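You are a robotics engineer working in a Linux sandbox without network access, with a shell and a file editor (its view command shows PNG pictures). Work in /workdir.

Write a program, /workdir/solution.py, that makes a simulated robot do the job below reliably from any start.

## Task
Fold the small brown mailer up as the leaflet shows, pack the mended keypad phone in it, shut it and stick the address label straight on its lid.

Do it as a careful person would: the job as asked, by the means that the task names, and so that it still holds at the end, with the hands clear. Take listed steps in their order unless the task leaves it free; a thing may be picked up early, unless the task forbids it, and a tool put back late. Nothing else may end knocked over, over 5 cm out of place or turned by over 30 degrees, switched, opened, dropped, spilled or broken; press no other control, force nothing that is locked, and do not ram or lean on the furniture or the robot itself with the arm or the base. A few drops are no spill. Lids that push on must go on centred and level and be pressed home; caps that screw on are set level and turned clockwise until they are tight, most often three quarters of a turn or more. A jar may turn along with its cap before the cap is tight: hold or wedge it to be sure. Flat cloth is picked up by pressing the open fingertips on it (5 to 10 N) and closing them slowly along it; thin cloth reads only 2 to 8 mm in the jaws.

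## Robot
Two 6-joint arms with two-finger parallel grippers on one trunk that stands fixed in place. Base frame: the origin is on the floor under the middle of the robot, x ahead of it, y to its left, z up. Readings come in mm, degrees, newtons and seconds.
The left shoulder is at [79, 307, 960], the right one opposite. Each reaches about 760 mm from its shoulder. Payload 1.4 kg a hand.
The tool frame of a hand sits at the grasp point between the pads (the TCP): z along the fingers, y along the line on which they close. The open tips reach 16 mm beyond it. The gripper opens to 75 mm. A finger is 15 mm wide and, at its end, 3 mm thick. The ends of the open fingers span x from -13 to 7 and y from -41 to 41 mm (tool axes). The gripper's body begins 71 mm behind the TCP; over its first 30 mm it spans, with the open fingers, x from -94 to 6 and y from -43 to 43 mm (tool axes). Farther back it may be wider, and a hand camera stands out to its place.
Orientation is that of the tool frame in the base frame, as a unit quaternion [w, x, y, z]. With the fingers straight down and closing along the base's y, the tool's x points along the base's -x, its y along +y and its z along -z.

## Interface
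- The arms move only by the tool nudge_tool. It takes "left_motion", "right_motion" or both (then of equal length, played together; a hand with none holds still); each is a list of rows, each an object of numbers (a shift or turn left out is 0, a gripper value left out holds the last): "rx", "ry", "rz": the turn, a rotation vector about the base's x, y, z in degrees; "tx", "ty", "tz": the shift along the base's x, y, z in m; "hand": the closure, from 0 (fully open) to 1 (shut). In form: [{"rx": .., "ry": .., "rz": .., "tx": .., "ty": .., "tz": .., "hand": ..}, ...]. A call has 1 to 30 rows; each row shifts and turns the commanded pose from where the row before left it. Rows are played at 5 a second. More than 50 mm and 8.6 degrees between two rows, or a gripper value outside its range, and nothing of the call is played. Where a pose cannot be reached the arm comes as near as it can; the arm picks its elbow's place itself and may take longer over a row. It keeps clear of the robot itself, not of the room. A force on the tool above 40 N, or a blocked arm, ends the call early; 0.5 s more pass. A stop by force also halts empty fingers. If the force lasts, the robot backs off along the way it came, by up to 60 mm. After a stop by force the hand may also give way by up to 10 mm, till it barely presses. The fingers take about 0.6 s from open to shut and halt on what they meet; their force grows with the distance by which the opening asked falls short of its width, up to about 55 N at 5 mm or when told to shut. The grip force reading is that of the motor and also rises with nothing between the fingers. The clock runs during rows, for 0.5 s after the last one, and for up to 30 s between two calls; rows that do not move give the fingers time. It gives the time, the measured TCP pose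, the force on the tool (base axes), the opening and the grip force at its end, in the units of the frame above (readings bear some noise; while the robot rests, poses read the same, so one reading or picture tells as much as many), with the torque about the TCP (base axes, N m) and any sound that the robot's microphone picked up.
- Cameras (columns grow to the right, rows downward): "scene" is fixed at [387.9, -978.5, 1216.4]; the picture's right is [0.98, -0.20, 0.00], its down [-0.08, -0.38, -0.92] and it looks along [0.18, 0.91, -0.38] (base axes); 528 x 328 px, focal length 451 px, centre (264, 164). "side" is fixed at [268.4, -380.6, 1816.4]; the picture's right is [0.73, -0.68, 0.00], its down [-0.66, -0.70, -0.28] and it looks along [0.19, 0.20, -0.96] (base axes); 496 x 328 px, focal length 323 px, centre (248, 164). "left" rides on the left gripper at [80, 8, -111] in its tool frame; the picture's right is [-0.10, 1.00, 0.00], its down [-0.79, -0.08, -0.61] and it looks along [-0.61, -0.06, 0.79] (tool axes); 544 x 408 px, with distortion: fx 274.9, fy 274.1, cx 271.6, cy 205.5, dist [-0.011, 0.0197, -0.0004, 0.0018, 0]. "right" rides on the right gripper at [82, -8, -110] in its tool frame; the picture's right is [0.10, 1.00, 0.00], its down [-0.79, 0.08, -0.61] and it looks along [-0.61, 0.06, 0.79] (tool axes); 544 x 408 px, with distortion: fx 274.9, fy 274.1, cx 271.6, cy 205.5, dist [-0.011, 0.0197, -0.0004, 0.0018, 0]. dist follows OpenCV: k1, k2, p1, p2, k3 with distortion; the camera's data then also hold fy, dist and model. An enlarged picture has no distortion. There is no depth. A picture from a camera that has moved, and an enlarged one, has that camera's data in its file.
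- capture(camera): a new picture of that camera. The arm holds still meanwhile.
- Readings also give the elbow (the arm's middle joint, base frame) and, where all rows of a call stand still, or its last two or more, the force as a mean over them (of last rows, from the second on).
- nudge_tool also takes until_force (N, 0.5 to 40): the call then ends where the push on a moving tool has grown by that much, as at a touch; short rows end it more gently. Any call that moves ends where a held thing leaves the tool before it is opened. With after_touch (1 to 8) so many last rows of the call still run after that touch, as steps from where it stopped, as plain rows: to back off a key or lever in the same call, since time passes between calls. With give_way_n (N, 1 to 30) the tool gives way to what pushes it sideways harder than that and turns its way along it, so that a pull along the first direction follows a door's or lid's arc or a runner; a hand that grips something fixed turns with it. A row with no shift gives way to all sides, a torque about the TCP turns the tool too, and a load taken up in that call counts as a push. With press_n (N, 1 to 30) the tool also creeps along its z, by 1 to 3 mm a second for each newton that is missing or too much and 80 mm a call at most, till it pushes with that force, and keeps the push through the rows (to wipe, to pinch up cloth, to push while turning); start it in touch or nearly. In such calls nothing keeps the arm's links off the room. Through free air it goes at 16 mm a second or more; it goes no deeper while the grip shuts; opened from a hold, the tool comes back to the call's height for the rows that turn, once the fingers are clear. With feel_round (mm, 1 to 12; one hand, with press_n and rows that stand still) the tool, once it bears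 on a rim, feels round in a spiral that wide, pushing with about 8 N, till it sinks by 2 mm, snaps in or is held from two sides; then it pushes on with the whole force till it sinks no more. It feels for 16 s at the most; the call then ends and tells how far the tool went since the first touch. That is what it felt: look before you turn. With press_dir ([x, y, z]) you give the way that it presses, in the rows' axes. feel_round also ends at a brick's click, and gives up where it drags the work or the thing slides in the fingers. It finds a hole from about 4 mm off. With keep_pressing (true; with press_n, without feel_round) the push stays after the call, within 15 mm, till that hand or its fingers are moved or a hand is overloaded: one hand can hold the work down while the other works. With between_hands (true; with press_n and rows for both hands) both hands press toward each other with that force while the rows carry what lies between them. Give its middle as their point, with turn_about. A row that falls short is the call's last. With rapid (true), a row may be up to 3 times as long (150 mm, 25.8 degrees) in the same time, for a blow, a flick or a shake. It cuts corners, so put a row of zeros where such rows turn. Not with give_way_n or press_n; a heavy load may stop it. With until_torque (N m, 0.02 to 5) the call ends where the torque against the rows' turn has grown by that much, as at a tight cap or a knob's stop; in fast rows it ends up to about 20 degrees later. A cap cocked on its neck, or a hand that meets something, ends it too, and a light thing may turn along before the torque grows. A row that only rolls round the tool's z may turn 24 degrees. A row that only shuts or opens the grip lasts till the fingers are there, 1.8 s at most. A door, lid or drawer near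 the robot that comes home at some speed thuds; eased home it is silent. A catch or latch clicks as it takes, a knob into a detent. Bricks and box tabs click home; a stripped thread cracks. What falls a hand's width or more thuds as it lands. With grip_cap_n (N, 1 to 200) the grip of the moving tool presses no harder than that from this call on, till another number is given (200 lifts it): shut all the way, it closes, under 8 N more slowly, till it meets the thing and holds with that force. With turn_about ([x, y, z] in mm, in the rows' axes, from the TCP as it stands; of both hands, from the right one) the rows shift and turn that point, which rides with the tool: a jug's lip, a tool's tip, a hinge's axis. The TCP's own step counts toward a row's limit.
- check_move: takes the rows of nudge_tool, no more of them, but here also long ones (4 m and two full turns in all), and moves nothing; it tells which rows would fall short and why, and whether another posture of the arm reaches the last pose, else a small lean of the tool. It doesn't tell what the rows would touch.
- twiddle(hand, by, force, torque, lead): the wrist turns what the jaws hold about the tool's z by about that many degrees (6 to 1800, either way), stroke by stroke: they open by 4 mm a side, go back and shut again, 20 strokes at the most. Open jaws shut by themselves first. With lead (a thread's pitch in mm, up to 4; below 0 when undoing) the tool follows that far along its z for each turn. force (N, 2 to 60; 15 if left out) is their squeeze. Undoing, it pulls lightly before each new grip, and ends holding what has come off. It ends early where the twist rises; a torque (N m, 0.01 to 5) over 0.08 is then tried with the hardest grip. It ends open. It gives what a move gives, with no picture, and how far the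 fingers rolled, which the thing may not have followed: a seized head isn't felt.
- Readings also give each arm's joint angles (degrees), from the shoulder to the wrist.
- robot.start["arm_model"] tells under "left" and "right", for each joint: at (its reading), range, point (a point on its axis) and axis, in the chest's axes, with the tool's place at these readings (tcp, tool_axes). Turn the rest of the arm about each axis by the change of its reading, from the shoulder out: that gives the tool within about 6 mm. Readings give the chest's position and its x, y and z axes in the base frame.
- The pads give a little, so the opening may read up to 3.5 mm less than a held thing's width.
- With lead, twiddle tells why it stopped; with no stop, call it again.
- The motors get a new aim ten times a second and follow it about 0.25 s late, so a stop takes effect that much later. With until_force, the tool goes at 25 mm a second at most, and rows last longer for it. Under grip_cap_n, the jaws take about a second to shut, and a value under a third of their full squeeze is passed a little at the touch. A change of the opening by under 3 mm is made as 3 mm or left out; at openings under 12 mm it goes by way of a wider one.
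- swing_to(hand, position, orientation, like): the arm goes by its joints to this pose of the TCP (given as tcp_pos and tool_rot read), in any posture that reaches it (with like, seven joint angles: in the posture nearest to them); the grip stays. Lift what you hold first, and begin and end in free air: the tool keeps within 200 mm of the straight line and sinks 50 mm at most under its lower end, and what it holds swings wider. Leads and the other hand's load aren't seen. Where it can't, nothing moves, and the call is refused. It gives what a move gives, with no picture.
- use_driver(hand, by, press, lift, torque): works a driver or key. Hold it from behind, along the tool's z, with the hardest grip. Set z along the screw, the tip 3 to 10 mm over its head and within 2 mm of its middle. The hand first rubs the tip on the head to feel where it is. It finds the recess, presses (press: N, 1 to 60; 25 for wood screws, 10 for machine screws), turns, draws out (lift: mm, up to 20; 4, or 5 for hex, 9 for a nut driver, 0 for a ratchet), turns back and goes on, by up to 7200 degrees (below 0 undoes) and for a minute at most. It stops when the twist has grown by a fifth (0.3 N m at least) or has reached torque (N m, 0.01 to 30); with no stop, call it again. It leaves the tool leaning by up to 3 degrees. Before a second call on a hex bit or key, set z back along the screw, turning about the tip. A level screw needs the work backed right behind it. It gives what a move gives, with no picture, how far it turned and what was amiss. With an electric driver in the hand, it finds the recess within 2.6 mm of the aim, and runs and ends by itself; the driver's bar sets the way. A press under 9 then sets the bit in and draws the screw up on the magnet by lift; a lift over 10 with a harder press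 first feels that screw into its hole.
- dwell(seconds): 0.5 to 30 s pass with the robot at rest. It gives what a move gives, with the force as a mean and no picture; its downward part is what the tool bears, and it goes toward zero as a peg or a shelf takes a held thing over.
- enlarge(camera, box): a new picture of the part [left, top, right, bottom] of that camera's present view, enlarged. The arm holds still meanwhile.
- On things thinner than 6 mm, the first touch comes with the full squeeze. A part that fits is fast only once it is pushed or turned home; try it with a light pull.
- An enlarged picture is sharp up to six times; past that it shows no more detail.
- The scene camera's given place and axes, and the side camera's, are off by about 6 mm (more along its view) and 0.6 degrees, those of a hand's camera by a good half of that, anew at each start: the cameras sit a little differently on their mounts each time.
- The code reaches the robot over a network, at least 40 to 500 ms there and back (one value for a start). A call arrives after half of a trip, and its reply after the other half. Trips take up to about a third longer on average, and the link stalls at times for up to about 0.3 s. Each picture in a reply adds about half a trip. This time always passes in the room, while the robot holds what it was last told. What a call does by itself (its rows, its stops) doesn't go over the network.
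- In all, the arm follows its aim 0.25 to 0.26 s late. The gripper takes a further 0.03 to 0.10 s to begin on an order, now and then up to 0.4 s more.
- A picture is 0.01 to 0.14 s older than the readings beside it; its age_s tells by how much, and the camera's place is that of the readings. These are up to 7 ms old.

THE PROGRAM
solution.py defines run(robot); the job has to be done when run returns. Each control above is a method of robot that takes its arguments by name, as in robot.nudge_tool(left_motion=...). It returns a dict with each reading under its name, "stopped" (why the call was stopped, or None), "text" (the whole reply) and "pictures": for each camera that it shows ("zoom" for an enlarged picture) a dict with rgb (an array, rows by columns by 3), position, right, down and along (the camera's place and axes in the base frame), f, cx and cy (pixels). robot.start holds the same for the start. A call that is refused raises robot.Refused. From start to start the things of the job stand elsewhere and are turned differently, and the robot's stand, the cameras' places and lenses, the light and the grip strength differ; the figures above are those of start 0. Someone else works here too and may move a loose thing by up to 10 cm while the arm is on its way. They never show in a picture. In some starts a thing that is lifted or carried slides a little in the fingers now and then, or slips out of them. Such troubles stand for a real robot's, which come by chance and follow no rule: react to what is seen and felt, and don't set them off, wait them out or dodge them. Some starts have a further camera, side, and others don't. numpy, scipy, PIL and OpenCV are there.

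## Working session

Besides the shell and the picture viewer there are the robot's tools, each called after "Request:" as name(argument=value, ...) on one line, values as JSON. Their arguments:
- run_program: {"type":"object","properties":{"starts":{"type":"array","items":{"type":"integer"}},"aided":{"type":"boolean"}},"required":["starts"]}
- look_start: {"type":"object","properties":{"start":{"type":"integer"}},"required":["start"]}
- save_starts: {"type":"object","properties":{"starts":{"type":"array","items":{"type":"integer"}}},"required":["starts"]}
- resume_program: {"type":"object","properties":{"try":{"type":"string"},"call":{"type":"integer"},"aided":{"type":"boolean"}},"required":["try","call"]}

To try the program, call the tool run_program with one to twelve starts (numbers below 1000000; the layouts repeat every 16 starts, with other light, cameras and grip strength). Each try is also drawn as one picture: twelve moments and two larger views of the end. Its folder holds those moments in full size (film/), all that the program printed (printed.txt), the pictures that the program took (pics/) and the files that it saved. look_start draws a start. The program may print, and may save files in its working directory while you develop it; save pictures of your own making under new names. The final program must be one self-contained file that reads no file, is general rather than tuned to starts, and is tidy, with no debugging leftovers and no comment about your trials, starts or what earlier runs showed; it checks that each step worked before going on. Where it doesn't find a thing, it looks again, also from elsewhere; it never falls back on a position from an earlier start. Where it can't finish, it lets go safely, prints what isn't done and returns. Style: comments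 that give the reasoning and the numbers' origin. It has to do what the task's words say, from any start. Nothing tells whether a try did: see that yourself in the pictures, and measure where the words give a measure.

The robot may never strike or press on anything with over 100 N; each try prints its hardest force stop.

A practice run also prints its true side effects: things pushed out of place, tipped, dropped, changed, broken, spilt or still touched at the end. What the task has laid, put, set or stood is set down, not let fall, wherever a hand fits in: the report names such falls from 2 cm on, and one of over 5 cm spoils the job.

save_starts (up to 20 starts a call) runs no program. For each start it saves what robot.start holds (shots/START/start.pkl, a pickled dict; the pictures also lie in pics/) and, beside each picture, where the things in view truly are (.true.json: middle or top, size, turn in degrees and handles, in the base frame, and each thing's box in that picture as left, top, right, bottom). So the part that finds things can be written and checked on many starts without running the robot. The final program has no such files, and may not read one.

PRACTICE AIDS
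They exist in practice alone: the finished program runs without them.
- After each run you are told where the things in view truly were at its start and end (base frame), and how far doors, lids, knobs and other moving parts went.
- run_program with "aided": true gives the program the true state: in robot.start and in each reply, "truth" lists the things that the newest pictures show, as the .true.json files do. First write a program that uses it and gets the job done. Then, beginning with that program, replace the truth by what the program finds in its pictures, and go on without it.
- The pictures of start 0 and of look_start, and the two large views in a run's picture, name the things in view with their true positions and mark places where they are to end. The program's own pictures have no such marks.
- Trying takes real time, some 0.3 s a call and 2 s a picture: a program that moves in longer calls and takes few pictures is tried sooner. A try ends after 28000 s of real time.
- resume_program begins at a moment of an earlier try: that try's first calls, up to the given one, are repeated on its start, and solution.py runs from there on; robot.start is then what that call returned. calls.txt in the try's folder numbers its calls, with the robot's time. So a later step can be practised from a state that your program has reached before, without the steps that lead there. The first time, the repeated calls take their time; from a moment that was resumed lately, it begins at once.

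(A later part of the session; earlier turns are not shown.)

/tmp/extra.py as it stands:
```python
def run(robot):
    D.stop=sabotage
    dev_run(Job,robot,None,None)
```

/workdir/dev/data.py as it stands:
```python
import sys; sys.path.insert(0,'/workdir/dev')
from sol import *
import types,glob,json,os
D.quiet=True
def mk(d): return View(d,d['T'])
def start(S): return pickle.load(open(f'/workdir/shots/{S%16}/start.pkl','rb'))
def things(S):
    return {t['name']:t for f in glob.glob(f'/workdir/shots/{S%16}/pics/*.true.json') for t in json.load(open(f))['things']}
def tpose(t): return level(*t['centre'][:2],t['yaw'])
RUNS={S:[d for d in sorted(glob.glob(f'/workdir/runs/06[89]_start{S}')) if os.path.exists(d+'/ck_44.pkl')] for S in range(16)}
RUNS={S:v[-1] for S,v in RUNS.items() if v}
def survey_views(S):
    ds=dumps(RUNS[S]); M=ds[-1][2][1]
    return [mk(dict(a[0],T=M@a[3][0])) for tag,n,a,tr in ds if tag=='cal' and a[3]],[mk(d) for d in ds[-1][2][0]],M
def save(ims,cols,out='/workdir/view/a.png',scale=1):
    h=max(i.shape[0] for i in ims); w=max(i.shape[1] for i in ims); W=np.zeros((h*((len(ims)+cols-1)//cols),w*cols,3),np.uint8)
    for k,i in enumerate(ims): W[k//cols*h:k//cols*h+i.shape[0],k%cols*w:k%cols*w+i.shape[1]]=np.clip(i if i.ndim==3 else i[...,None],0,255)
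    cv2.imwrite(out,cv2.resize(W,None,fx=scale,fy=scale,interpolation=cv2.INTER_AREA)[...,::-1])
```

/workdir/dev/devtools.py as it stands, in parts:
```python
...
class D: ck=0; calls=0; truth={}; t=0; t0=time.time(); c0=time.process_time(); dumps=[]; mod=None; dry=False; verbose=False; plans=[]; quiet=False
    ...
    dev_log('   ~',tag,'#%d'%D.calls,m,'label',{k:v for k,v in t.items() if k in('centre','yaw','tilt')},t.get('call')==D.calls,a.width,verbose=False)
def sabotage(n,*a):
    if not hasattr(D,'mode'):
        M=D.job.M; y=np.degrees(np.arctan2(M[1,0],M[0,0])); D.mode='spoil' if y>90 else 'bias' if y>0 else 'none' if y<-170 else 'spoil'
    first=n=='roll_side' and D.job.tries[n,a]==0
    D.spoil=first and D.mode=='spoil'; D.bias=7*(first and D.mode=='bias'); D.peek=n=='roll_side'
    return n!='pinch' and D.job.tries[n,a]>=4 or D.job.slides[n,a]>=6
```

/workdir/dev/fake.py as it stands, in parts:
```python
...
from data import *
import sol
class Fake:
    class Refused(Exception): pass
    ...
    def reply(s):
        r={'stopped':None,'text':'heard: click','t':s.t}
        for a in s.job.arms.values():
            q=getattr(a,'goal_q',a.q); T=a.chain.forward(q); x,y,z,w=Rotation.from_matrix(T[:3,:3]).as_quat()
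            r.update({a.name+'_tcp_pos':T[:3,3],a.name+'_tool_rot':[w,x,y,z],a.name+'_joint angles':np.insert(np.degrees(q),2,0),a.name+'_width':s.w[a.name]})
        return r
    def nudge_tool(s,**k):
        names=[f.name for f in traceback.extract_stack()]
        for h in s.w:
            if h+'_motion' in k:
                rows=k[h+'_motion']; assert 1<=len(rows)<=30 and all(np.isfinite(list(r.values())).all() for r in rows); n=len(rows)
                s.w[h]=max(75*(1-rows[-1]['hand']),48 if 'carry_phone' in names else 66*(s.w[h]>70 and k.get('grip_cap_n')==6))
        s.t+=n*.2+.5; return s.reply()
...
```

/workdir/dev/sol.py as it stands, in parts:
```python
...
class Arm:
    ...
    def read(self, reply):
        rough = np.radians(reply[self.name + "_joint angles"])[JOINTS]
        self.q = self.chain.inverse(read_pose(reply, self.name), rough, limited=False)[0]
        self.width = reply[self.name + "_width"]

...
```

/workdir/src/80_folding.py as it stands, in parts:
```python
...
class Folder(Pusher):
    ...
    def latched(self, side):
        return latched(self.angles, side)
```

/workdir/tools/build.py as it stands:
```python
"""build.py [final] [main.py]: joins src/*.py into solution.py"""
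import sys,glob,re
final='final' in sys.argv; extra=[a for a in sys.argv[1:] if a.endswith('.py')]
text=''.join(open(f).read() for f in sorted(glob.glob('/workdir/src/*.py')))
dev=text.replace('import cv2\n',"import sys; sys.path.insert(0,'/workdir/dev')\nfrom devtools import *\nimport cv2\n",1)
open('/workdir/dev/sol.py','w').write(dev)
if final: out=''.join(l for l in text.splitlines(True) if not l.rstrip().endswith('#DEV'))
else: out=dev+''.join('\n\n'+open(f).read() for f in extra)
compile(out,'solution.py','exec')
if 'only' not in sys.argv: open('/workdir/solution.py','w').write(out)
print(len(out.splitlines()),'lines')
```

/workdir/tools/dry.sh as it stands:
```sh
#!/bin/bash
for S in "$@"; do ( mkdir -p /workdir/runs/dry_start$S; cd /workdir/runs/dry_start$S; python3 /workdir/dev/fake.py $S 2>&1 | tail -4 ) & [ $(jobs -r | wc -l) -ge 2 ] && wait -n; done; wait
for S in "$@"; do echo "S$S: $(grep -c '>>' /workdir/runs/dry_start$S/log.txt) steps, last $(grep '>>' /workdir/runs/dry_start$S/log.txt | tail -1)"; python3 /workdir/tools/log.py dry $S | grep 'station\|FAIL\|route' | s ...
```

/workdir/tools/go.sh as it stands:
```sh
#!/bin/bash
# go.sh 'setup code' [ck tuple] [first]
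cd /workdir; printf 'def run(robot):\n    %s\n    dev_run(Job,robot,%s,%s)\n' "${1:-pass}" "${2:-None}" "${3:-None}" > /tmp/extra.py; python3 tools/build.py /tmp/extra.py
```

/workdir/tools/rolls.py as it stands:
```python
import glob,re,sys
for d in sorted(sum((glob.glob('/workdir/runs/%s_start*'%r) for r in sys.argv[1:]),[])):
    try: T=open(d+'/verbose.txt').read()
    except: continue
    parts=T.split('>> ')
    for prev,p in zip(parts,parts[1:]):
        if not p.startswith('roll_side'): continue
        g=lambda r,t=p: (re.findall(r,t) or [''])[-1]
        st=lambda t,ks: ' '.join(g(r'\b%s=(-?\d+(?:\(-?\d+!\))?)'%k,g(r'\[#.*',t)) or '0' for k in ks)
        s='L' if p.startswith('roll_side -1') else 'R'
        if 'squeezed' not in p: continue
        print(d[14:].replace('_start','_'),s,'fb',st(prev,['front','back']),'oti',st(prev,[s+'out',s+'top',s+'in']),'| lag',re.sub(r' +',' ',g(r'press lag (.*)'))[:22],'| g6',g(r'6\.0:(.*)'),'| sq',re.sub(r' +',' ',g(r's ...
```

```bash
cd /workdir; python3 - <<'EOF'
t=open('dev/fake.py').read()
t=t.replace("48 if 'carry_phone' in names else","8 if 'latch' in names else 48 if 'carry_phone' in names else")
t=t.replace("'text':'heard: click'","'text':'heard: click' if not os.environ.get('MISS') or s.job.tries['roll_side',(1 if s.job.latched(-1) else -1,)]>1 else ''").replace("import sol\n","import sol,os\n")
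open('dev/fake.py','w').write(t)
t=open('dev/devtools.py').read()
t=t[:t.index('def sabotage')]+'''def sabotage(n,*a):
    "spoils the first roll of each side in layouts whose mailer starts turned past 90 degrees"
    if not hasattr(D,'mode'):
        M=D.job.M; y=np.degrees(np.arctan2(M[1,0],M[0,0])); D.mode='spoil' if y>getattr(D,'over',90) else 'none'
    D.spoil=n=='roll_side' and D.job.tries[n,a]==0 and D.mode=='spoil'; D.peek=n in('roll_side','stick_label')
    return n!='pinch' and D.job.tries[n,a]>=3+(n!='roll_side') or D.job.slides[n,a]>=6
'''
open('dev/devtools.py','w').write(t)
EOF
grep -n "D.bias" src/*; python3 tools/build.py only; MISS=1 N=4 tools/dry.sh 1 9; grep -A7 ">> roll_side" runs/dry_start1/verbose.txt | grep -v carry | cut -c1-150 | head -30; grep -h "^\[#" runs/07[89]_start*/verbose.txt -m1 | cut -c1-60; ls -d runs/07[89]_start*
```

```text
2559 lines
Done.
Done.
S1: 28 steps, last >> stick_label @0
pinch Lin: station [451 -70 -163] inf -> (0.0, ([410, 10, -88])) 1; move phone [297 250 90]; phone lies [0 0 0]; (451 -70 -163.) 
pinch Lin: station [451 -70 -163] inf -> (0.0, ([410, 10, -88])) 1; no place for the phone 0 0; way 21; (410 10 -88.) 
S9: 40 steps, last >> stick_label @0
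pinch Lin: station [444 127 -108] 35.0 -> ((8.0), ([410, 10, -88])) 14; way 0; (410 10 -88.) 
pinch Rin:  station [410 10 -88] inf -> ((9.6), ([410, 100, -67])) 14; move phone [395 415 0]; phone lies [0 0 0]; (410 10 -88.) 
pinch Rin:  station [410 10 -88] inf -> ((9.6), ([410, 100, -67])) 14; way 11; (410 100 -67.) 
pinch front:  station [410 100 -67] inf -> ((9.6), ([410, 100, -91])) 14; way 22; (410 100 -91.) 
>> roll_side -1 @0
  plan __init__ left [ 9 -1 29] tuck 10 lid 10 Lwing 10
  plan __init__ right [ 45   1 -87] Rwing 6 Rin 6 Rfear 7
  no place for the phone 0 0
  plan __init__ left [ 9 -1 29] tuck 10 lid 10 Lwing 10
  plan __init__ right [ 45   1 -87] Rwing 6 Rin 6 Rfear 7
  press lag [-4.   0.7  5.7] 0.0
--
>> roll_side -1 @0
  plan __init__ left [24  2 30] tuck 10 lid 10 Lwing 11
  plan __init__ right [ 44   3 -79] Rwing 6 Rfear 6 Rin 7
  no place for the phone 0 0
  plan __init__ left [24  2 30] tuck 10 lid 10 Lwing 11
  plan __init__ right [ 44   3 -79] Rwing 6 Rfear 6 Rin 7
  press lag [-1.6  0.4  4.9] 0.0
--
>> roll_side 1 @0
  plan __init__ right [ 9 -1 29] tuck 10 lid 10 Rwing 10
  plan plan_rail left [ 38 -12] reach 10 Lwing 19 tuck 25
  no place for the phone 0 0
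  plan __init__ right [ 9 -1 29] tuck 10 lid 10 Rwing 10
  plan plan_rail left [ 38 -12] reach 10 Lwing 19 tuck 25
  guide 1.0:F-0,-0 e-1,0 w0 | 1.5:F-1,-0 e-1,0 w0 | 2.0:F-1,-0 e-1,0 w0 | 3.0:F-1,-0 e-1,0 w0 | 3.5:F-1,-0 e-1,0 w0 | 4.0:F-2,-0 e-1,-0 w0 | 5.0:F-2,-
--
>> roll_side 1 @0
  plan __init__ right [23  2 30] tuck 10 lid 10 Rwing 10
  plan plan_rail left [ 38 -12] reach 10 Lwing 14 tuck 25
  no place for the phone 0 0
  plan __init__ right [23  2 30] tuck 10 lid 10 Rwing 10
  plan plan_rail left [ 38 -12] reach 10 Lwing 14 tuck 25
[#48 t78 wall89 cpu17] [ 341. -104.  108.] q0.82  Lwing=71(0
[#60 t81 wall93 cpu16] [362.  53.  57.] q0.86  tuck=92(0!)
[#48 t77 wall76 cpu11] [400.  25. -82.] q1.00  
[#48 t72 wall75 cpu11] [ 443.   25. -177.] q0.99  
[#48 t72 wall74 cpu9] [375. -69. -80.] q1.00  
[#48 t78 wall74 cpu8] [ 340. -104.  108.] q1.00  
[#60 t81 wall83 cpu9] [363.  54.  57.] q0.99  
[#48 t72 wall70 cpu8] [ 443.   26. -177.] q0.99  
[#48 t86 wall78 cpu7] [ 321.  -11. -102.] q1.00  
runs/078_start19
runs/078_start23
runs/078_start26
runs/078_start28
runs/078_start30
runs/079_start19
runs/079_start23
runs/079_start28
runs/079_start29
```

```bash
cd /workdir; tools/go.sh 'D.stop=sabotage'
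```

```text
2564 lines
```

Request:
run_program(starts=[32,41,11,34,19], aided=true)

```text
start 32: the program ran to its end; ended at 975 s after 561 calls; force stops 0; side effects: none; picture: runs/081_start32/film.png
truly, at the start (base frame, mm): small brown mailer middle [400.0, -111.0, 741.0], turned -90.0 degrees; mended keypad phone middle [604.0, 136.0, 748.0], turned -133.0 degrees; small brown mailer inside top [404.0, -111.0, 743.0], turned -90.0 degrees; address label middle [486.0, -431.0, 815.0], turned -94.0 degrees; small brown mailer right inner wall middle [400.0, -283.0, 741.0], turned to 0.0 degrees (shut 90.0, open 0.0); label feeder middle [524.0, -433.0, 777.0], turned -94.0 degrees; small brown mailer right front ear middle [323.0, -224.0, 741.0], turned to -0.0 degrees (shut 90.0, open 0.0); small brown mailer right wall top middle [400.0, -256.0, 741.0], turned to 0.0 degrees (shut 90.0, open 0.0); small brown mailer right outer wall middle [400.0, -228.0, 741.0], turned to 0.0 degrees (shut 90.0, open 0.0); small brown mailer left inner wall middle [400.0, 61.0, 741.0], turned to 0.0 degrees (shut 90.0, open 0.0); small brown mailer left wall top middle [400.0, 34.0, 741.0], turned to 0.0 degrees (shut 90.0, open 0.0)
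truly, at the end (base frame, mm): small brown mailer middle [394.0, -22.0, 741.0], turned -93.0 degrees; mended keypad phone middle [312.0, 206.0, 748.0], turned 60.0 degrees; small brown mailer inside top [398.0, -23.0, 743.0], turned -93.0 degrees; address label middle [486.0, -431.0, 815.0], turned -94.0 degrees; small brown mailer right inner wall middle [386.0, -192.0, 752.0], turned to 23.0 degrees (shut 90.0, open 0.0); small brown mailer right wall top middle [387.0, -167.0, 742.0], turned to 0.3 degrees (shut 90.0, open 0.0); small brown mailer left wall top middle [401.0, 100.0, 783.0], turned to 34.4 degrees (shut 90.0, open 0.0); small brown mailer right lid wing middle [478.0, -126.0, 837.0], turned to -1.3 degrees (shut 90.0, open 0.0); small brown mailer right front ear middle [357.0, -112.0, 766.0], turned to 86.2 degrees (shut 90.0, open 0.0); label feeder middle [524.0, -433.0, 777.0], turned -94.0 degrees; small brown mailer left inner wall middle [400.0, 78.0, 794.0], turned to 74.7 degrees (shut 90.0, open 0.0); small brown mailer right outer wall middle [388.0, -140.0, 742.0], turned to 1.0 degrees (shut 90.0, open 0.0); small brown mailer right back ear middle [429.0, -116.0, 771.0], turned to 84.7 degrees (shut 90.0, open 0.0); small brown mailer left outer wall middle [400.0, 85.0, 761.0], turned to 52.4 degrees (shut 90.0, open 0.0); small brown mailer left front ear middle [366.0, 70.0, 766.0], turned to 88.9 degrees (shut 90.0, open 0.0); small brown mailer left lid wing middle [488.0, 72.0, 837.0], turned to -1.3 degrees (shut 90.0, open 0.0)
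truly, parts that move: small brown mailer right inner wall turns from 90 (shut) to 0 (open) degrees: 0 at the start, 0 to 48.4 on the way, 23 at the end; small brown mailer right front ear turns from 90 (shut) to 0 (open) degrees: -0 at the start, -15.3 to 147.2 on the way, 86.2 at the end; small brown mailer right wall top turns from 90 (shut) to 0 (open) degrees: 0 at the start, -0.1 to 10.7 on the way, 0.3 at the end; small brown mailer right outer wall turns from 90 (shut) to 0 (open) degrees: 0 at the start, -0.1 to 1.7 on the way, 1 at the end; small brown mailer left inner wall turns from 90 (shut) to 0 (open) degrees: 0 at the start, -0.1 to 131 on the way, 74.7 at the end; small brown mailer left wall top turns from 90 (shut) to 0 (open) degrees: 0 at the start, -0.1 to 71.7 on the way, 34.4 at the end; small brown mailer front wall turns from 90 (shut) to 0 (open) degrees: 0 at the start, 0 to 141.8 on the way, 84.4 at the end; small brown mailer right back ear turns from 90 (shut) to 0 (open) degrees: 0 at the start, 0 to 144 on the way, 84.7 at the end
Not done: the mailer is not folded up, the phone is not packed, the lid is not shut, the label is not on the lid

start 41: the program ran to its end; ended at 1330 s after 606 calls; force stops 1, the hardest at 43 N; side effects: post box left side is still touched; post box left inner is still touched; picture: runs/081_start41/film.png
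truly, at the start (base frame, mm): small brown mailer middle [444.0, 127.0, 741.0], turned -108.0 degrees; mended keypad phone middle [413.0, 360.0, 748.0], turned -151.0 degrees; small brown mailer inside top [447.0, 126.0, 743.0], turned -108.0 degrees; address label middle [382.0, -178.0, 815.0], turned -95.0 degrees; small brown mailer right front ear middle [335.0, 44.0, 741.0], turned to -0.0 degrees (shut 90.0, open 0.0); small brown mailer right inner wall middle [390.0, -36.0, 741.0], turned to 0.0 degrees (shut 90.0, open 0.0); small brown mailer right wall top middle [398.0, -10.0, 741.0], turned to 0.0 degrees (shut 90.0, open 0.0); small brown mailer right outer wall middle [407.0, 16.0, 741.0], turned to 0.0 degrees (shut 90.0, open 0.0); label feeder middle [420.0, -181.0, 777.0], turned -95.0 degrees; small brown mailer left front ear middle [406.0, 259.0, 741.0], turned to -0.0 degrees (shut 90.0, open 0.0); small brown mailer right back ear middle [481.0, -4.0, 741.0], turned to 0.0 degrees (shut 90.0, open 0.0); small brown mailer front wall middle [370.0, 152.0, 741.0], turned to 0.0 degrees (shut 90.0, open 0.0); small brown mailer left outer wall middle [480.0, 239.0, 741.0], turned to 0.0 degrees (shut 90.0, open 0.0); small brown mailer left wall top middle [489.0, 265.0, 741.0], turned to 0.0 degrees (shut 90.0, open 0.0); small brown mailer left inner wall middle [497.0, 290.0, 741.0], turned to 0.0 degrees (shut 90.0, open 0.0); small brown mailer right lid wing middle [560.0, -16.0, 741.0], turned to 0.0 degrees (shut 90.0, open 0.0)
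truly, at the end (base frame, mm): small brown mailer middle [363.0, 98.0, 962.0], turned -90.0 degrees; mended keypad phone middle [403.0, 413.0, 748.0], turned 180.0 degrees; small brown mailer inside top [367.0, 98.0, 962.0], turned -90.0 degrees; address label middle [382.0, -178.0, 815.0], turned -95.0 degrees; small brown mailer left inner wall middle [372.0, 185.0, 989.0], turned to 119.1 degrees (shut 90.0, open 0.0); small brown mailer left outer wall middle [371.0, 191.0, 986.0], turned to 90.5 degrees (shut 90.0, open 0.0); small brown mailer left front ear middle [338.0, 188.0, 998.0], turned to 90.0 degrees (shut 90.0, open 0.0); small brown mailer left wall top middle [378.0, 188.0, 1010.0], turned to 60.4 degrees (shut 90.0, open 0.0); small brown mailer left back ear middle [404.0, 188.0, 978.0], turned to 90.0 degrees (shut 90.0, open 0.0); small brown mailer left lid wing middle [447.0, 196.0, 1044.0], turned to 1.3 degrees (shut 90.0, open 0.0); small brown mailer front wall middle [315.0, 98.0, 1001.0], turned to 81.5 degrees (shut 90.0, open 0.0); small brown mailer back wall middle [425.0, 98.0, 968.0], turned to 81.9 degrees (shut 90.0, open 0.0); small brown mailer right inner wall middle [364.0, -73.0, 965.0], turned to 14.0 degrees (shut 90.0, open 0.0); small brown mailer lid middle [446.0, 97.0, 1041.0], turned to 12.9 degrees (shut 90.0, open 0.0); small brown mailer right wall top middle [362.0, -46.0, 960.0], turned to 0.1 degrees (shut 90.0, open 0.0); small brown mailer right outer wall middle [362.0, -19.0, 961.0], turned to -0.4 degrees (shut 90.0, open 0.0)
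truly, parts that move: small brown mailer right front ear turns from 90 (shut) to 0 (open) degrees: -0 at the start, -10 to 149 on the way, 71.1 at the end; small brown mailer right inner wall turns from 90 (shut) to 0 (open) degrees: 0 at the start, -0.1 to 34.7 on the way, 14 at the end; small brown mailer right wall top turns from 90 (shut) to 0 (open) degrees: 0 at the start, -0.1 to 2.1 on the way, 0.1 at the end; small brown mailer right outer wall turns from 90 (shut) to 0 (open) degrees: 0 at the start, -0.4 to 10.9 on the way, -0.4 at the end; small brown mailer left front ear turns from 90 (shut) to 0 (open) degrees: -0 at the start, -10 to 150.8 on the way, 90 at the end; small brown mailer right back ear turns from 90 (shut) to 0 (open) degrees: 0 at the start, -0.1 to 138.9 on the way, 57.8 at the end; small brown mailer front wall turns from 90 (shut) to 0 (open) degrees: 0 at the start, 0 to 139.3 on the way, 81.5 at the end; small brown mailer left outer wall turns from 90 (shut) to 0 (open) degrees: 0 at the start, -0.1 to 90.7 on the way, 90.5 at the end
Not done: the mailer is not folded up, the phone is not packed, the lid is not shut, the label is not on the lid

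start 11: the program ran to its end; ended at 1318 s after 582 calls; force stops 0; side effects: none; picture: runs/081_start11/film.png
truly, at the start (base frame, mm): small brown mailer middle [429.0, 67.0, 741.0], turned -172.0 degrees; mended keypad phone middle [463.0, 317.0, 748.0], turned 137.0 degrees; small brown mailer inside top [430.0, 63.0, 743.0], turned -172.0 degrees; address label middle [558.0, -243.0, 815.0], turned -70.0 degrees; small brown mailer tuck flap middle [460.0, -159.0, 741.0], turned to 0.0 degrees (shut 90.0, open 0.0); small brown mailer right lid wing middle [352.0, -101.0, 741.0], turned to 0.0 degrees (shut 90.0, open 0.0); label feeder middle [594.0, -230.0, 777.0], turned -70.0 degrees
truly, at the end (base frame, mm): small brown mailer middle [421.0, -21.0, 741.0], turned -92.0 degrees; mended keypad phone middle [416.0, -25.0, 751.0], turned 86.0 degrees; small brown mailer inside top [425.0, -21.0, 743.0], turned -92.0 degrees; address label middle [424.0, -43.0, 789.0], turned -92.0 degrees; small brown mailer right wall top middle [417.0, -111.0, 790.0], turned to 82.2 degrees (shut 90.0, open 0.0); small brown mailer right front ear middle [387.0, -110.0, 764.0], turned to 89.5 degrees (shut 90.0, open 0.0); small brown mailer right outer wall middle [417.0, -115.0, 766.0], turned to 89.5 degrees (shut 90.0, open 0.0); small brown mailer right inner wall middle [418.0, -108.0, 767.0], turned to 96.8 degrees (shut 90.0, open 0.0); small brown mailer right lid wing middle [418.0, -103.0, 770.0], turned to 88.7 degrees (shut 90.0, open 0.0); small brown mailer left wall top middle [424.0, 69.0, 790.0], turned to 78.9 degrees (shut 90.0, open 0.0); small brown mailer right back ear middle [448.0, -112.0, 764.0], turned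 to 89.5 degrees (shut 90.0, open 0.0); small brown mailer left front ear middle [394.0, 70.0, 764.0], turned to 89.5 degrees (shut 90.0, open 0.0); small brown mailer left outer wall middle [425.0, 72.0, 766.0], turned to 89.5 degrees (shut 90.0, open 0.0); small brown mailer left inner wall middle [424.0, 65.0, 767.0], turned to 100.1 degrees (shut 90.0, open 0.0); small brown mailer left lid wing middle [424.0, 61.0, 770.0], turned to 88.7 degrees (shut 90.0, open 0.0); small brown mailer left back ear middle [455.0, 68.0, 764.0], turned to 89.5 degrees (shut 90.0, open 0.0)
truly, parts that move: small brown mailer tuck flap turns from 90 (shut) to 0 (open) degrees: 0 at the start, -3.3 to 130 on the way, 88.1 at the end; small brown mailer right lid wing turns from 90 (shut) to 0 (open) degrees: 0 at the start, 0 to 144.6 on the way, 88.7 at the end; small brown mailer right front ear turns from 90 (shut) to 0 (open) degrees: -0 at the start, -6 to 143.2 on the way, 89.5 at the end; small brown mailer front wall turns from 90 (shut) to 0 (open) degrees: 0 at the start, 0 to 137.4 on the way, 89.3 at the end; small brown mailer right outer wall turns from 90 (shut) to 0 (open) degrees: -0 at the start, -0.1 to 90.8 on the way, 89.5 at the end; small brown mailer right wall top turns from 90 (shut) to 0 (open) degrees: -0 at the start, -0.1 to 98.5 on the way, 82.2 at the end; small brown mailer right inner wall turns from 90 (shut) to 0 (open) degrees: -0 at the start, -0 to 103.8 on the way, 96.8 at the end; small brown mailer right back ear turns from 90 (shut) to 0 (open) degrees: 0 at the start, -1.5 to 142 on the way, 89.5 at the end
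Done.

start 34: the program ran to its end; ended at 1510 s after 708 calls; force stops 1, the hardest at 40 N; side effects: none; picture: runs/081_start34/film.png
truly, at the start (base frame, mm): small brown mailer middle [384.0, 17.0, 741.0], turned 117.0 degrees; mended keypad phone middle [402.0, 243.0, 748.0], turned -157.0 degrees; small brown mailer inside top [380.0, 15.0, 743.0], turned 117.0 degrees; address label middle [354.0, -321.0, 815.0], turned -101.0 degrees; small brown mailer left lid wing middle [289.0, -141.0, 741.0], turned to 0.0 degrees (shut 90.0, open 0.0); small brown mailer left back ear middle [366.0, -118.0, 741.0], turned to 0.0 degrees (shut 90.0, open 0.0); small brown mailer lid middle [246.0, -52.0, 741.0], turned to -0.0 degrees (shut 90.0, open 0.0); small brown mailer back wall middle [314.0, -18.0, 741.0], turned to -0.0 degrees (shut 90.0, open 0.0); small brown mailer tuck flap middle [181.0, -85.0, 741.0], turned to -0.0 degrees (shut 90.0, open 0.0); small brown mailer left outer wall middle [437.0, -88.0, 741.0], turned to -0.0 degrees (shut 90.0, open 0.0); small brown mailer left wall top middle [449.0, -112.0, 741.0], turned to 0.0 degrees (shut 90.0, open 0.0); label feeder middle [391.0, -328.0, 777.0], turned -101.0 degrees; small brown mailer left inner wall middle [461.0, -136.0, 741.0], turned to 0.0 degrees (shut 90.0, open 0.0); small brown mailer right lid wing middle [200.0, 36.0, 741.0], turned to 0.0 degrees (shut 90.0, open 0.0); small brown mailer left front ear middle [503.0, -50.0, 741.0], turned to -0.0 degrees (shut 90.0, open 0.0); small brown mailer right back ear middle [264.0, 84.0, 741.0], turned to 0.0 degrees (shut 90.0, open 0.0)
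truly, at the end (base frame, mm): small brown mailer middle [411.0, -121.0, 741.0], turned -105.0 degrees; mended keypad phone middle [407.0, 60.0, 748.0], turned 96.0 degrees; small brown mailer inside top [415.0, -122.0, 743.0], turned -105.0 degrees; address label middle [354.0, -321.0, 815.0], turned -101.0 degrees; small brown mailer tuck flap middle [465.0, -136.0, 915.0], turned to 0.0 degrees (shut 90.0, open 0.0); small brown mailer right lid wing middle [438.0, -231.0, 843.0], turned to 0.0 degrees (shut 90.0, open 0.0); small brown mailer lid middle [464.0, -135.0, 842.0], turned to -0.5 degrees (shut 90.0, open 0.0); small brown mailer left lid wing middle [490.0, -40.0, 843.0], turned to -1.3 degrees (shut 90.0, open 0.0); small brown mailer left wall top middle [434.0, -34.0, 790.0], turned to 79.8 degrees (shut 90.0, open 0.0); small brown mailer right wall top middle [388.0, -208.0, 790.0], turned to 81.4 degrees (shut 90.0, open 0.0); small brown mailer left inner wall middle [433.0, -38.0, 767.0], turned to 99.2 degrees (shut 90.0, open 0.0); small brown mailer left outer wall middle [435.0, -31.0, 766.0], turned to 89.5 degrees (shut 90.0, open 0.0); small brown mailer right back ear middle [417.0, -216.0, 764.0], turned to 89.5 degrees (shut 90.0, open 0.0); small brown mailer right inner wall middle [388.0, -205.0, 767.0], turned to 97.6 degrees (shut 90.0, open 0.0); small brown mailer left front ear middle [404.0, -26.0, 764.0], turned to 89.5 degrees (shut 90.0, open 0.0); small brown mailer right outer wall middle [387.0, -212.0, 766.0], turned to 89.5 degrees (shut 90.0, open 0.0)
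truly, parts that move: small brown mailer left lid wing turns from 90 (shut) to 0 (open) degrees: 0 at the start, -2.4 to 1.9 on the way, -1.3 at the end; small brown mailer left back ear turns from 90 (shut) to 0 (open) degrees: 0 at the start, 0 to 144.4 on the way, 89.5 at the end; small brown mailer lid turns from 90 (shut) to 0 (open) degrees: -0 at the start, -1.5 to 0.9 on the way, -0.5 at the end; small brown mailer back wall turns from 90 (shut) to 0 (open) degrees: -0 at the start, -1.7 to 129.4 on the way, 89.7 at the end; small brown mailer tuck flap turns from 90 (shut) to 0 (open) degrees: -0 at the start, -0 to 0.1 on the way, 0 at the end; small brown mailer left outer wall turns from 90 (shut) to 0 (open) degrees: -0 at the start, -0.1 to 90.6 on the way, 89.5 at the end; small brown mailer left wall top turns from 90 (shut) to 0 (open) degrees: 0 at the start, 0 to 98.9 on the way, 79.8 at the end; small brown mailer left inner wall turns from 90 (shut) to 0 (open) degrees: 0 at the start, -0.1 to 111.2 on the way, 99.2 at the end
Not done: the phone is not packed, the lid is not shut, the label is not on the lid

start 19: the program ran to its end; ended at 980 s after 460 calls; force stops 4, the hardest at 40 N; side effects: none; picture: runs/081_start19/film.png
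truly, at the start (base frame, mm): small brown mailer middle [346.0, -104.0, 741.0], turned 108.0 degrees; mended keypad phone middle [341.0, 186.0, 748.0], turned 172.0 degrees; small brown mailer inside top [343.0, -105.0, 743.0], turned 108.0 degrees; address label middle [389.0, -367.0, 815.0], turned -98.0 degrees; small brown mailer right inner wall middle [294.0, 60.0, 741.0], turned to 0.0 degrees (shut 90.0, open 0.0); small brown mailer left back ear middle [308.0, -235.0, 741.0], turned to 0.0 degrees (shut 90.0, open 0.0); small brown mailer right wall top middle [302.0, 34.0, 741.0], turned to 0.0 degrees (shut 90.0, open 0.0); small brown mailer right outer wall middle [310.0, 8.0, 741.0], turned to -0.0 degrees (shut 90.0, open 0.0); small brown mailer left wall top middle [391.0, -242.0, 741.0], turned to 0.0 degrees (shut 90.0, open 0.0); small brown mailer left inner wall middle [399.0, -267.0, 741.0], turned to 0.0 degrees (shut 90.0, open 0.0); small brown mailer left outer wall middle [383.0, -216.0, 741.0], turned to -0.0 degrees (shut 90.0, open 0.0); label feeder middle [427.0, -372.0, 777.0], turned -98.0 degrees; small brown mailer right back ear middle [239.0, -20.0, 741.0], turned to 0.0 degrees (shut 90.0, open 0.0); small brown mailer left lid wing middle [228.0, -246.0, 741.0], turned to 0.0 degrees (shut 90.0, open 0.0); small brown mailer right front ear middle [385.0, 27.0, 741.0], turned to -0.0 degrees (shut 90.0, open 0.0); small brown mailer back wall middle [272.0, -128.0, 741.0], turned to -0.0 degrees (shut 90.0, open 0.0)
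truly, at the end (base frame, mm): small brown mailer middle [411.0, 6.0, 741.0], turned -93.0 degrees; mended keypad phone middle [240.0, 190.0, 748.0], turned 90.0 degrees; small brown mailer inside top [415.0, 5.0, 743.0], turned -93.0 degrees; address label middle [389.0, -367.0, 815.0], turned -98.0 degrees; label feeder middle [427.0, -372.0, 777.0], turned -98.0 degrees; small brown mailer right inner wall middle [402.0, -165.0, 749.0], turned to 18.6 degrees (shut 90.0, open 0.0); small brown mailer left inner wall middle [421.0, 175.0, 750.0], turned to 19.7 degrees (shut 90.0, open 0.0); small brown mailer right wall top middle [403.0, -139.0, 742.0], turned to 0.1 degrees (shut 90.0, open 0.0); small brown mailer left front ear middle [342.0, 123.0, 748.0], turned to 0.0 degrees (shut 90.0, open 0.0); small brown mailer left wall top middle [420.0, 150.0, 742.0], turned to 0.6 degrees (shut 90.0, open 0.0); small brown mailer right front ear middle [329.0, -103.0, 748.0], turned to 0.0 degrees (shut 90.0, open 0.0); small brown mailer right outer wall middle [405.0, -112.0, 742.0], turned to 0.1 degrees (shut 90.0, open 0.0); small brown mailer left outer wall middle [418.0, 123.0, 742.0], turned to 0.4 degrees (shut 90.0, open 0.0); small brown mailer right back ear middle [482.0, -112.0, 742.0], turned to 0.2 degrees (shut 90.0, open 0.0); small brown mailer left back ear middle [494.0, 114.0, 742.0], turned to 0.3 degrees (shut 90.0, open 0.0); small brown mailer front wall middle [335.0, 10.0, 748.0], turned to 15.8 degrees (shut 90.0, open 0.0)
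truly, parts that move: small brown mailer right inner wall turns from 90 (shut) to 0 (open) degrees: 0 at the start, 0 to 41.2 on the way, 18.6 at the end; small brown mailer left back ear turns from 90 (shut) to 0 (open) degrees: 0 at the start, 0 to 0.3 on the way, 0.3 at the end; small brown mailer right wall top turns from 90 (shut) to 0 (open) degrees: 0 at the start, 0 to 10.4 on the way, 0.1 at the end; small brown mailer right outer wall turns from 90 (shut) to 0 (open) degrees: -0 at the start, -0.1 to 0.2 on the way, 0.1 at the end; small brown mailer left wall top turns from 90 (shut) to 0 (open) degrees: 0 at the start, 0 to 12.8 on the way, 0.6 at the end; small brown mailer left inner wall turns from 90 (shut) to 0 (open) degrees: 0 at the start, -0.1 to 42.9 on the way, 19.7 at the end; small brown mailer left outer wall turns from 90 (shut) to 0 (open) degrees: -0 at the start, -0.1 to 0.4 on the way, 0.4 at the end; small brown mailer right back ear turns from 90 (shut) to 0 (open) degrees: 0 at the start, 0 to 0.3 on the way, 0.2 at the end
Not done: the mailer is not folded up, the phone is not packed, the lid is not shut, the label is not on the lid
```

```bash
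cd /workdir; python3 tools/rolls.py 081 | cut -c1-200; for s in 32 41; do echo == $s; awk '/>> roll_side/{c++} c>=1' runs/081_start$s/verbose.txt | grep ">>\|press lag\|~ \|squeezed\|^\[#\|FAIL\|note" | grep -v "left the tool" | cut -c1-170 | head -44; done
```

```text
081_11 L fb 77 64 oti 43 0 26 | lag [-1.7 2.9 5.4] -1.8 | g6 F4,-4 e-0,-7 w-0 | 6.0:F4,-5 e0,-7 w-0 | 6.0:F5,-6 e0,-8 w-1 | sq 8.9 [-90.7 7.2 22.9] | roll 18 15.8 CLICK
081_11 R fb 88 87 oti 44 0 23(18!) | lag  | g6 F-3,-4 e1,-8 w0 | 6.0:F-4,-5 e0,-2 w0 | sq 16.5 [85.7 4.6 25.9] | roll 18 14.6 CLICK
081_32 L fb 79 64 oti 42 0 23 | lag [-1.4 -5.4 8.7] 2.4 | g6 F4,-6 e0,-4 w-0 | sq 8.6 [-88.6 -7.3 10.4] | roll 26 24.1 => 52 37 76 84 71
081_32 L fb 84 71 oti 52 37 76 | lag [-1.4 0.2 6.7] -0.5 | g6 F4,-1 e2,-2 w-1 | sq 8.2 [-90.4 -3.2 14.3] | roll 26 22.4 => 52 36 76 84 71
081_32 L fb 84 71 oti 52 36 76 | lag [-3.2 2.5 6.4] -0.7 | g6 F4,-1 e2,-6 w5 | 6.0:F5,-1 e1,-6 w4 | 6.0:F6,-2 e0,-6 w3 | sq 8.2 [-91. 1.3 9.1] | roll 26 24.1 => 52 33 75 84 71
081_34 L fb 74 66 oti 43 0 24(18!) | lag [-5.7 1.3 7. ] -0.0 | g6 F3,-5 e-1,-6 w-0 | 6.0:F4,-6 e-1,-4 w-1 | sq 18.5 [-84.1 4.9 21.4] | roll 6 10.8 CLICK
081_34 R fb 89 89 oti 44 -3(1!) 26(21!) | lag  | g6 F-3,-4 e-0,-7 w-1 | 6.0:F-4,-5 e-0,-6 w-1 | 6.0:F-5,-6 e-0,-5 w-1 | sq 18.2 [85.6 6.5 21.3] | roll 6 10.5 CLICK
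081_41 L fb 78 68 oti 43 0 24 | lag [0.5 0.3 4.9] -0.9 | g6 F4,-4 e-1,-9 w0 | 6.0:F4,-5 e-1,-10 w0 | 6.0:F5,-6 e-1,-9 w0 | sq 13.7 [-86.7 4.1 26. ] | roll 26 10.0 => 52 34 75 83 74
081_41 L fb 83 74 oti 52 34 75 | lag [12.3 -0.7 -1.5] -1.0 | g6 F3,-1 e1,-2 w0 | sq 9.0 [-97.9 -6.6 1.5] | roll 18 15.4 => 89 80(60!) 99(120!) 93(81!) 99(82!)
== 32
>> roll_side -1 @336
  press lag [-3.2 16.7 14. ] -0.0
   ~ pressed #341 [409. -15. -88.] Lfear=89 Lin=21 Lout=41 Rbear=89 Rfear=87 back=70 front=84
  press lag [-1.8 -6.1  6.7] 1.7
   ~ pressed #345 [409. -16. -88.] Lin=21 Lout=41 Rbear=91 Rfear=93 Rin=23 back=84 front=91
  press lag [-1.4 -5.4  8.7] 2.4
   ~ pressed #349 [403. -16. -90.] Lin=21 Lout=40 Rbear=85 Rfear=85 Rin=23 Rwing=-4 back=92 front=84
   ~ held #351 [403. -15. -90.] Lin=21 Lout=40 Rbear=84 Rfear=86 Rin=23 back=92 front=87
   ~ guided #365 [403. -16. -89.] Lbear=90 Lfear=90 Lin=102 Lout=90 Ltop=28 Rbear=86 Rfear=87 back=92
   ~ upright #367 [401. -17. -88.] Lbear=90 Lfear=90 Lin=131 Lout=91 Ltop=33 Rbear=87 Rfear=88 back=92 front=87
  squeezed 9.2 [-88.2  -1.5  20.4]
   ~ squeezed #373 [400. -18. -87.] Lbear=90 Lfear=90 Lin=126 Lout=91 Ltop=52 Rbear=87 Rfear=89 back=92 front=87
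   ~ rolled #380 [400. -19. -87.] Lbear=90 Lfear=90 Lin=114 Lout=91 Ltop=66 Rbear=88 Rfear=87 back=92 front=87
  squeezed 8.2 [-88.6  -5.8  15.3]
   ~ squeezed #385 [401. -18. -87.] Lbear=90 Lfear=90 Lin=121 Lout=91 Ltop=59 Rbear=88 Rfear=87 back=92 lid=-4
   ~ rolled #392 [401. -19. -87.] Lbear=90 Lfear=90 Lin=109 Lout=91 Ltop=71 Rbear=89 Rfear=88 back=92 front=88 lid=-10
  squeezed 8.6 [-88.6  -7.3  10.4]
   ~ squeezed #397 [402. -18. -87.] Lbear=90 Lfear=90 Lin=120 Lout=90 Ltop=60 Rbear=84 Rfear=87 back=92 front=88
   ~ rolled #404 [402. -19. -87.] Lbear=90 Lfear=90 Lin=110 Lout=91 Ltop=70 Rbear=85 Rfear=87 back=92 front=88 lid=-8
[#416 t767 wall887 cpu111] [407. -21. -89.] q0.98  Lbear=85 Lfear=86 Lin=76 Lout=52 Ltop=37 Rbear=81 Rfear=87 Rin=21 back=71 front=84
>> roll_side -1 @417
  press lag [-1.4  0.2  6.7] -0.5
   ~ pressed #422 [397. -19. -90.] Lbear=87 Lfear=89 Lin=74 Lout=52 Ltop=40 Rbear=81 Rfear=86 back=90 front=85
   ~ held #424 [397. -19. -90.] Lbear=86 Lfear=89 Lin=74 Lout=52 Ltop=40 Rbear=80 Rfear=87 back=86
   ~ guided #436 [399. -21. -90.] Lbear=88 Lfear=89 Lin=92 Lout=84 Ltop=41 Rbear=83 Rfear=89 back=85 front=92
   ~ upright #439 [399. -21. -90.] Lbear=90 Lfear=90 Lin=121 Lout=90 Ltop=51 Rbear=83 Rfear=89 back=85 front=92
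  squeezed 8.2 [-89.5  -2.3  22. ]
   ~ squeezed #442 [399. -21. -90.] Lbear=90 Lfear=90 Lin=122 Lout=91 Ltop=58 Rbear=84 Rfear=90 back=85 front=92
   ~ rolled #449 [399. -21. -90.] Lbear=90 Lfear=90 Lin=114 Lout=91 Ltop=66 Rbear=84 Rfear=90 back=85 front=92
  squeezed 8.2 [-90.   -3.9  17.8]
   ~ squeezed #454 [399. -21. -90.] Lbear=90 Lfear=90 Lin=119 Lout=90 Ltop=60 Rbear=84 Rfear=90 back=85 front=92
   ~ rolled #461 [399. -21. -90.] Lbear=90 Lfear=90 Lin=113 Lout=91 Ltop=67 Rbear=84 Rfear=90 back=85 front=92
  squeezed 8.2 [-90.4  -3.2  14.3]
   ~ squeezed #467 [399. -21. -91.] Lbear=90 Lfear=90 Lin=118 Lout=90 Ltop=62 Rbear=84 Rfear=90 back=84 front=92
   ~ rolled #474 [399. -21. -91.] Lbear=90 Lfear=90 Lin=112 Lout=91 Ltop=68 Rbear=84 Rfear=89 back=84 front=92
[#486 t868 wall1045 cpu119] [404. -22. -92.] q0.98  Lbear=86 Lfear=86 Lin=76 Lout=52 Ltop=36 Rbear=81 Rfear=88 Rin=21 back=71 front=84
>> roll_side -1 @487
  press lag [-3.2  2.5  6.4] -0.7
   ~ pressed #492 [396. -21. -92.] Lbear=86 Lfear=89 Lin=75 Lout=52 Ltop=40 Rbear=86 Rfear=90 back=85 front=87
   ~ held #494 [396. -21. -92.] Lbear=86 Lfear=89 Lin=75 Lout=52 Ltop=40 Rbear=85 Rfear=90 back=72 front=93
   ~ guided #507 [397. -22. -93.] Lbear=87 Lfear=89 Lin=109 Lout=84 Ltop=9 Rbear=85 Rfear=90 back=73 front=93
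   ~ upright #509 [397. -22. -93.] Lbear=90 Lfear=90 Lin=121 Lout=90 Ltop=21 Rbear=85 Rfear=90 back=75 front=92
  squeezed 9.2 [-90.2   0.9  19.3]
   ~ squeezed #516 [396. -21. -92.] Lbear=90 Lfear=90 Lin=125 Lout=91 Ltop=53 Rbear=85 Rfear=91 back=78 front=92
== 41
>> roll_side -1 @463
  press lag [0.5 0.3 4.9] -0.9
   ~ pressed #468 [441.  91. -80.] Lin=22 Lout=42 Rbear=79 Rfear=85 Rin=14 back=87 front=85
   ~ held #470 [441.  90. -80.] Lin=22 Lout=42 Rbear=68 Rfear=78 Rin=14 back=81 front=93
   ~ guided #484 [442.  90. -80.] Lbear=91 Lfear=90 Lin=51 Lout=90 Ltop=53 Rbear=70 Rfear=82 back=81
   ~ upright #487 [441.  90. -80.] Lbear=92 Lfear=90 Lin=109 Lout=90 Ltop=61 Rbear=70 Rfear=85 back=82 front=92
  squeezed 8.5 [-88.8   1.4  26.4]
   ~ squeezed #494 [441.  90. -80.] Lbear=90 Lfear=90 Lin=118 Lout=90 Ltop=62 Rbear=70 Rfear=85 back=82 front=92
  note#500 left hand out of reach, approached as far as the arm can: row 1 (row 1: the arm would meet the other arm; short by 4.0 mm and 3.0 degrees)
   ~ rolled #501 [441.  90. -80.] Lbear=90 Lfear=90 Lin=114 Lout=91 Ltop=66 Rbear=70 Rfear=85 back=82 front=92
  squeezed 10.3 [-87.7   4.   26.1]
   ~ squeezed #505 [441.  90. -80.] Lbear=90 Lfear=90 Lin=122 Lout=90 Ltop=53 Rbear=70 Rfear=85 back=82 front=92
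   ~ rolled #512 [441.  90. -80.] Lbear=90 Lfear=90 Lin=112 Lout=90 Ltop=68 Rbear=70 Rfear=85 back=82 front=92
  squeezed 13.7 [-86.7   4.1  26. ]
   ~ squeezed #516 [441.  90. -80.] Lbear=90 Lfear=90 Lin=123 Lout=90 Ltop=44 Rbear=70 Rfear=85 back=82 front=92
   ~ rolled #523 [440.  91. -80.] Lbear=90 Lfear=90 Lin=117 Lout=90 Ltop=62 Rbear=70 Rfear=85 back=82 front=92
[#534 t1189 wall1373 cpu251] [429.  92. -81.] q0.97  Lbear=82 Lfear=88 Lin=75 Lout=52 Ltop=34 Rbear=75 Rfear=88 Rin=16 Rtop=-6 back=74 front=83
>> roll_side -1 @535
  press lag [12.3 -0.7 -1.5] -1.0
   ~ pressed #540 [438.  89. -81.] Lbear=84 Lfear=89 Lin=73 Lout=51 Ltop=38 Rbear=52 Rfear=73 Rin=14 Rout=9 back=86
   ~ held #542 [438.  90. -81.] Lbear=83 Lfear=89 Lin=73 Lout=51 Ltop=38 Rbear=56 Rfear=72 back=77
   ~ guided #553 [439.  90. -82.] Lbear=88 Lfear=89 Lin=100 Lout=85 Ltop=28 Rbear=57 Rfear=74 back=77 front=92
   ~ upright #555 [439.  90. -82.] Lbear=90 Lfear=90 Lin=120 Lout=90 Ltop=41 Rbear=58 Rfear=75 back=78 front=92
  squeezed 8.4 [-87.5  -2.6  22.1]
   ~ squeezed #558 [438.  90. -82.] Lbear=90 Lfear=90 Lin=124 Lout=91 Ltop=55 Rbear=59 Rfear=75 back=80 front=92
  note#563 left hand out of reach, approached as far as the arm can: row 2 (row 2: the arm would meet the other arm; short by 6.0 mm and 3.0 degrees)
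  note#564 left hand out of reach, approached as far as the arm can: row 1 (row 1: the arm would meet the other arm; short by 11.0 mm and 6.0 degrees)
   ~ rolled #565 [438.  90. -82.] Lbear=90 Lfear=90 Lin=117 Lout=91 Ltop=63 Rbear=60 Rfear=75 back=82 front=92
  squeezed 11.8 [-85.9   2.8  14. ]
   ~ squeezed #569 [438.  90. -81.] Lbear=90 Lfear=90 Lin=120 Lout=90 Ltop=56 Rbear=60 Rfear=75 back=82 front=92
   ~ rolled #576 [439.  90. -82.] Lbear=90 Lfear=90 Lin=113 Lout=91 Ltop=67 Rbear=60 Rfear=76 back=82 front=92
  squeezed 9.0 [-97.9  -6.6   1.5]
   ~ squeezed #581 [433.  99. -80.] Lbear=90 Lfear=90 Lin=116 Lout=90 Ltop=64 Rbear=58 Rfear=71 back=83 front=92
  note#586 stopped in row 3 (left hand): the force on the tool passed its limit at 43 N (the readings are from after the stop); the commanded pose is now the measured one
  FAILED stopped in row 3 (left hand): the force on the tool passed its limit at 43 N (the readings are from after the stop); the commanded pose is now the measured one
[#596 t1302 wall1559 cpu278] [ 306.  261. -132.] q0.26 MERR [-76. -81.  -2.] Lbear=82(90!) Lfear=88 Lin=70(120!) Lout=88 Ltop=66(58!) Lwing=-54(1!) Rbear=75(58!) Rout=-4 
[#600 t1315 wall1584 cpu286] [409. -26. -77.] q0.39 MERR [-38. 208.  91.] Lin=99(120!) Lout=89 Ltop=80(60!) Rbear=75 Rfear=88(71!) Rin=16 Rout=65 Rtop=-5 Rwing=-1(-61!) b
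  FAILED no room for the right hand (reach)
  FAILED no room for the right hand (reach)
  FAILED no room for the right hand (reach)
  FAILED no room for the right hand (reach)
  FAILED no room for the right hand (reach)
  FAILED no room for the right hand (reach)
  FAILED no room for the right hand (reach)
```

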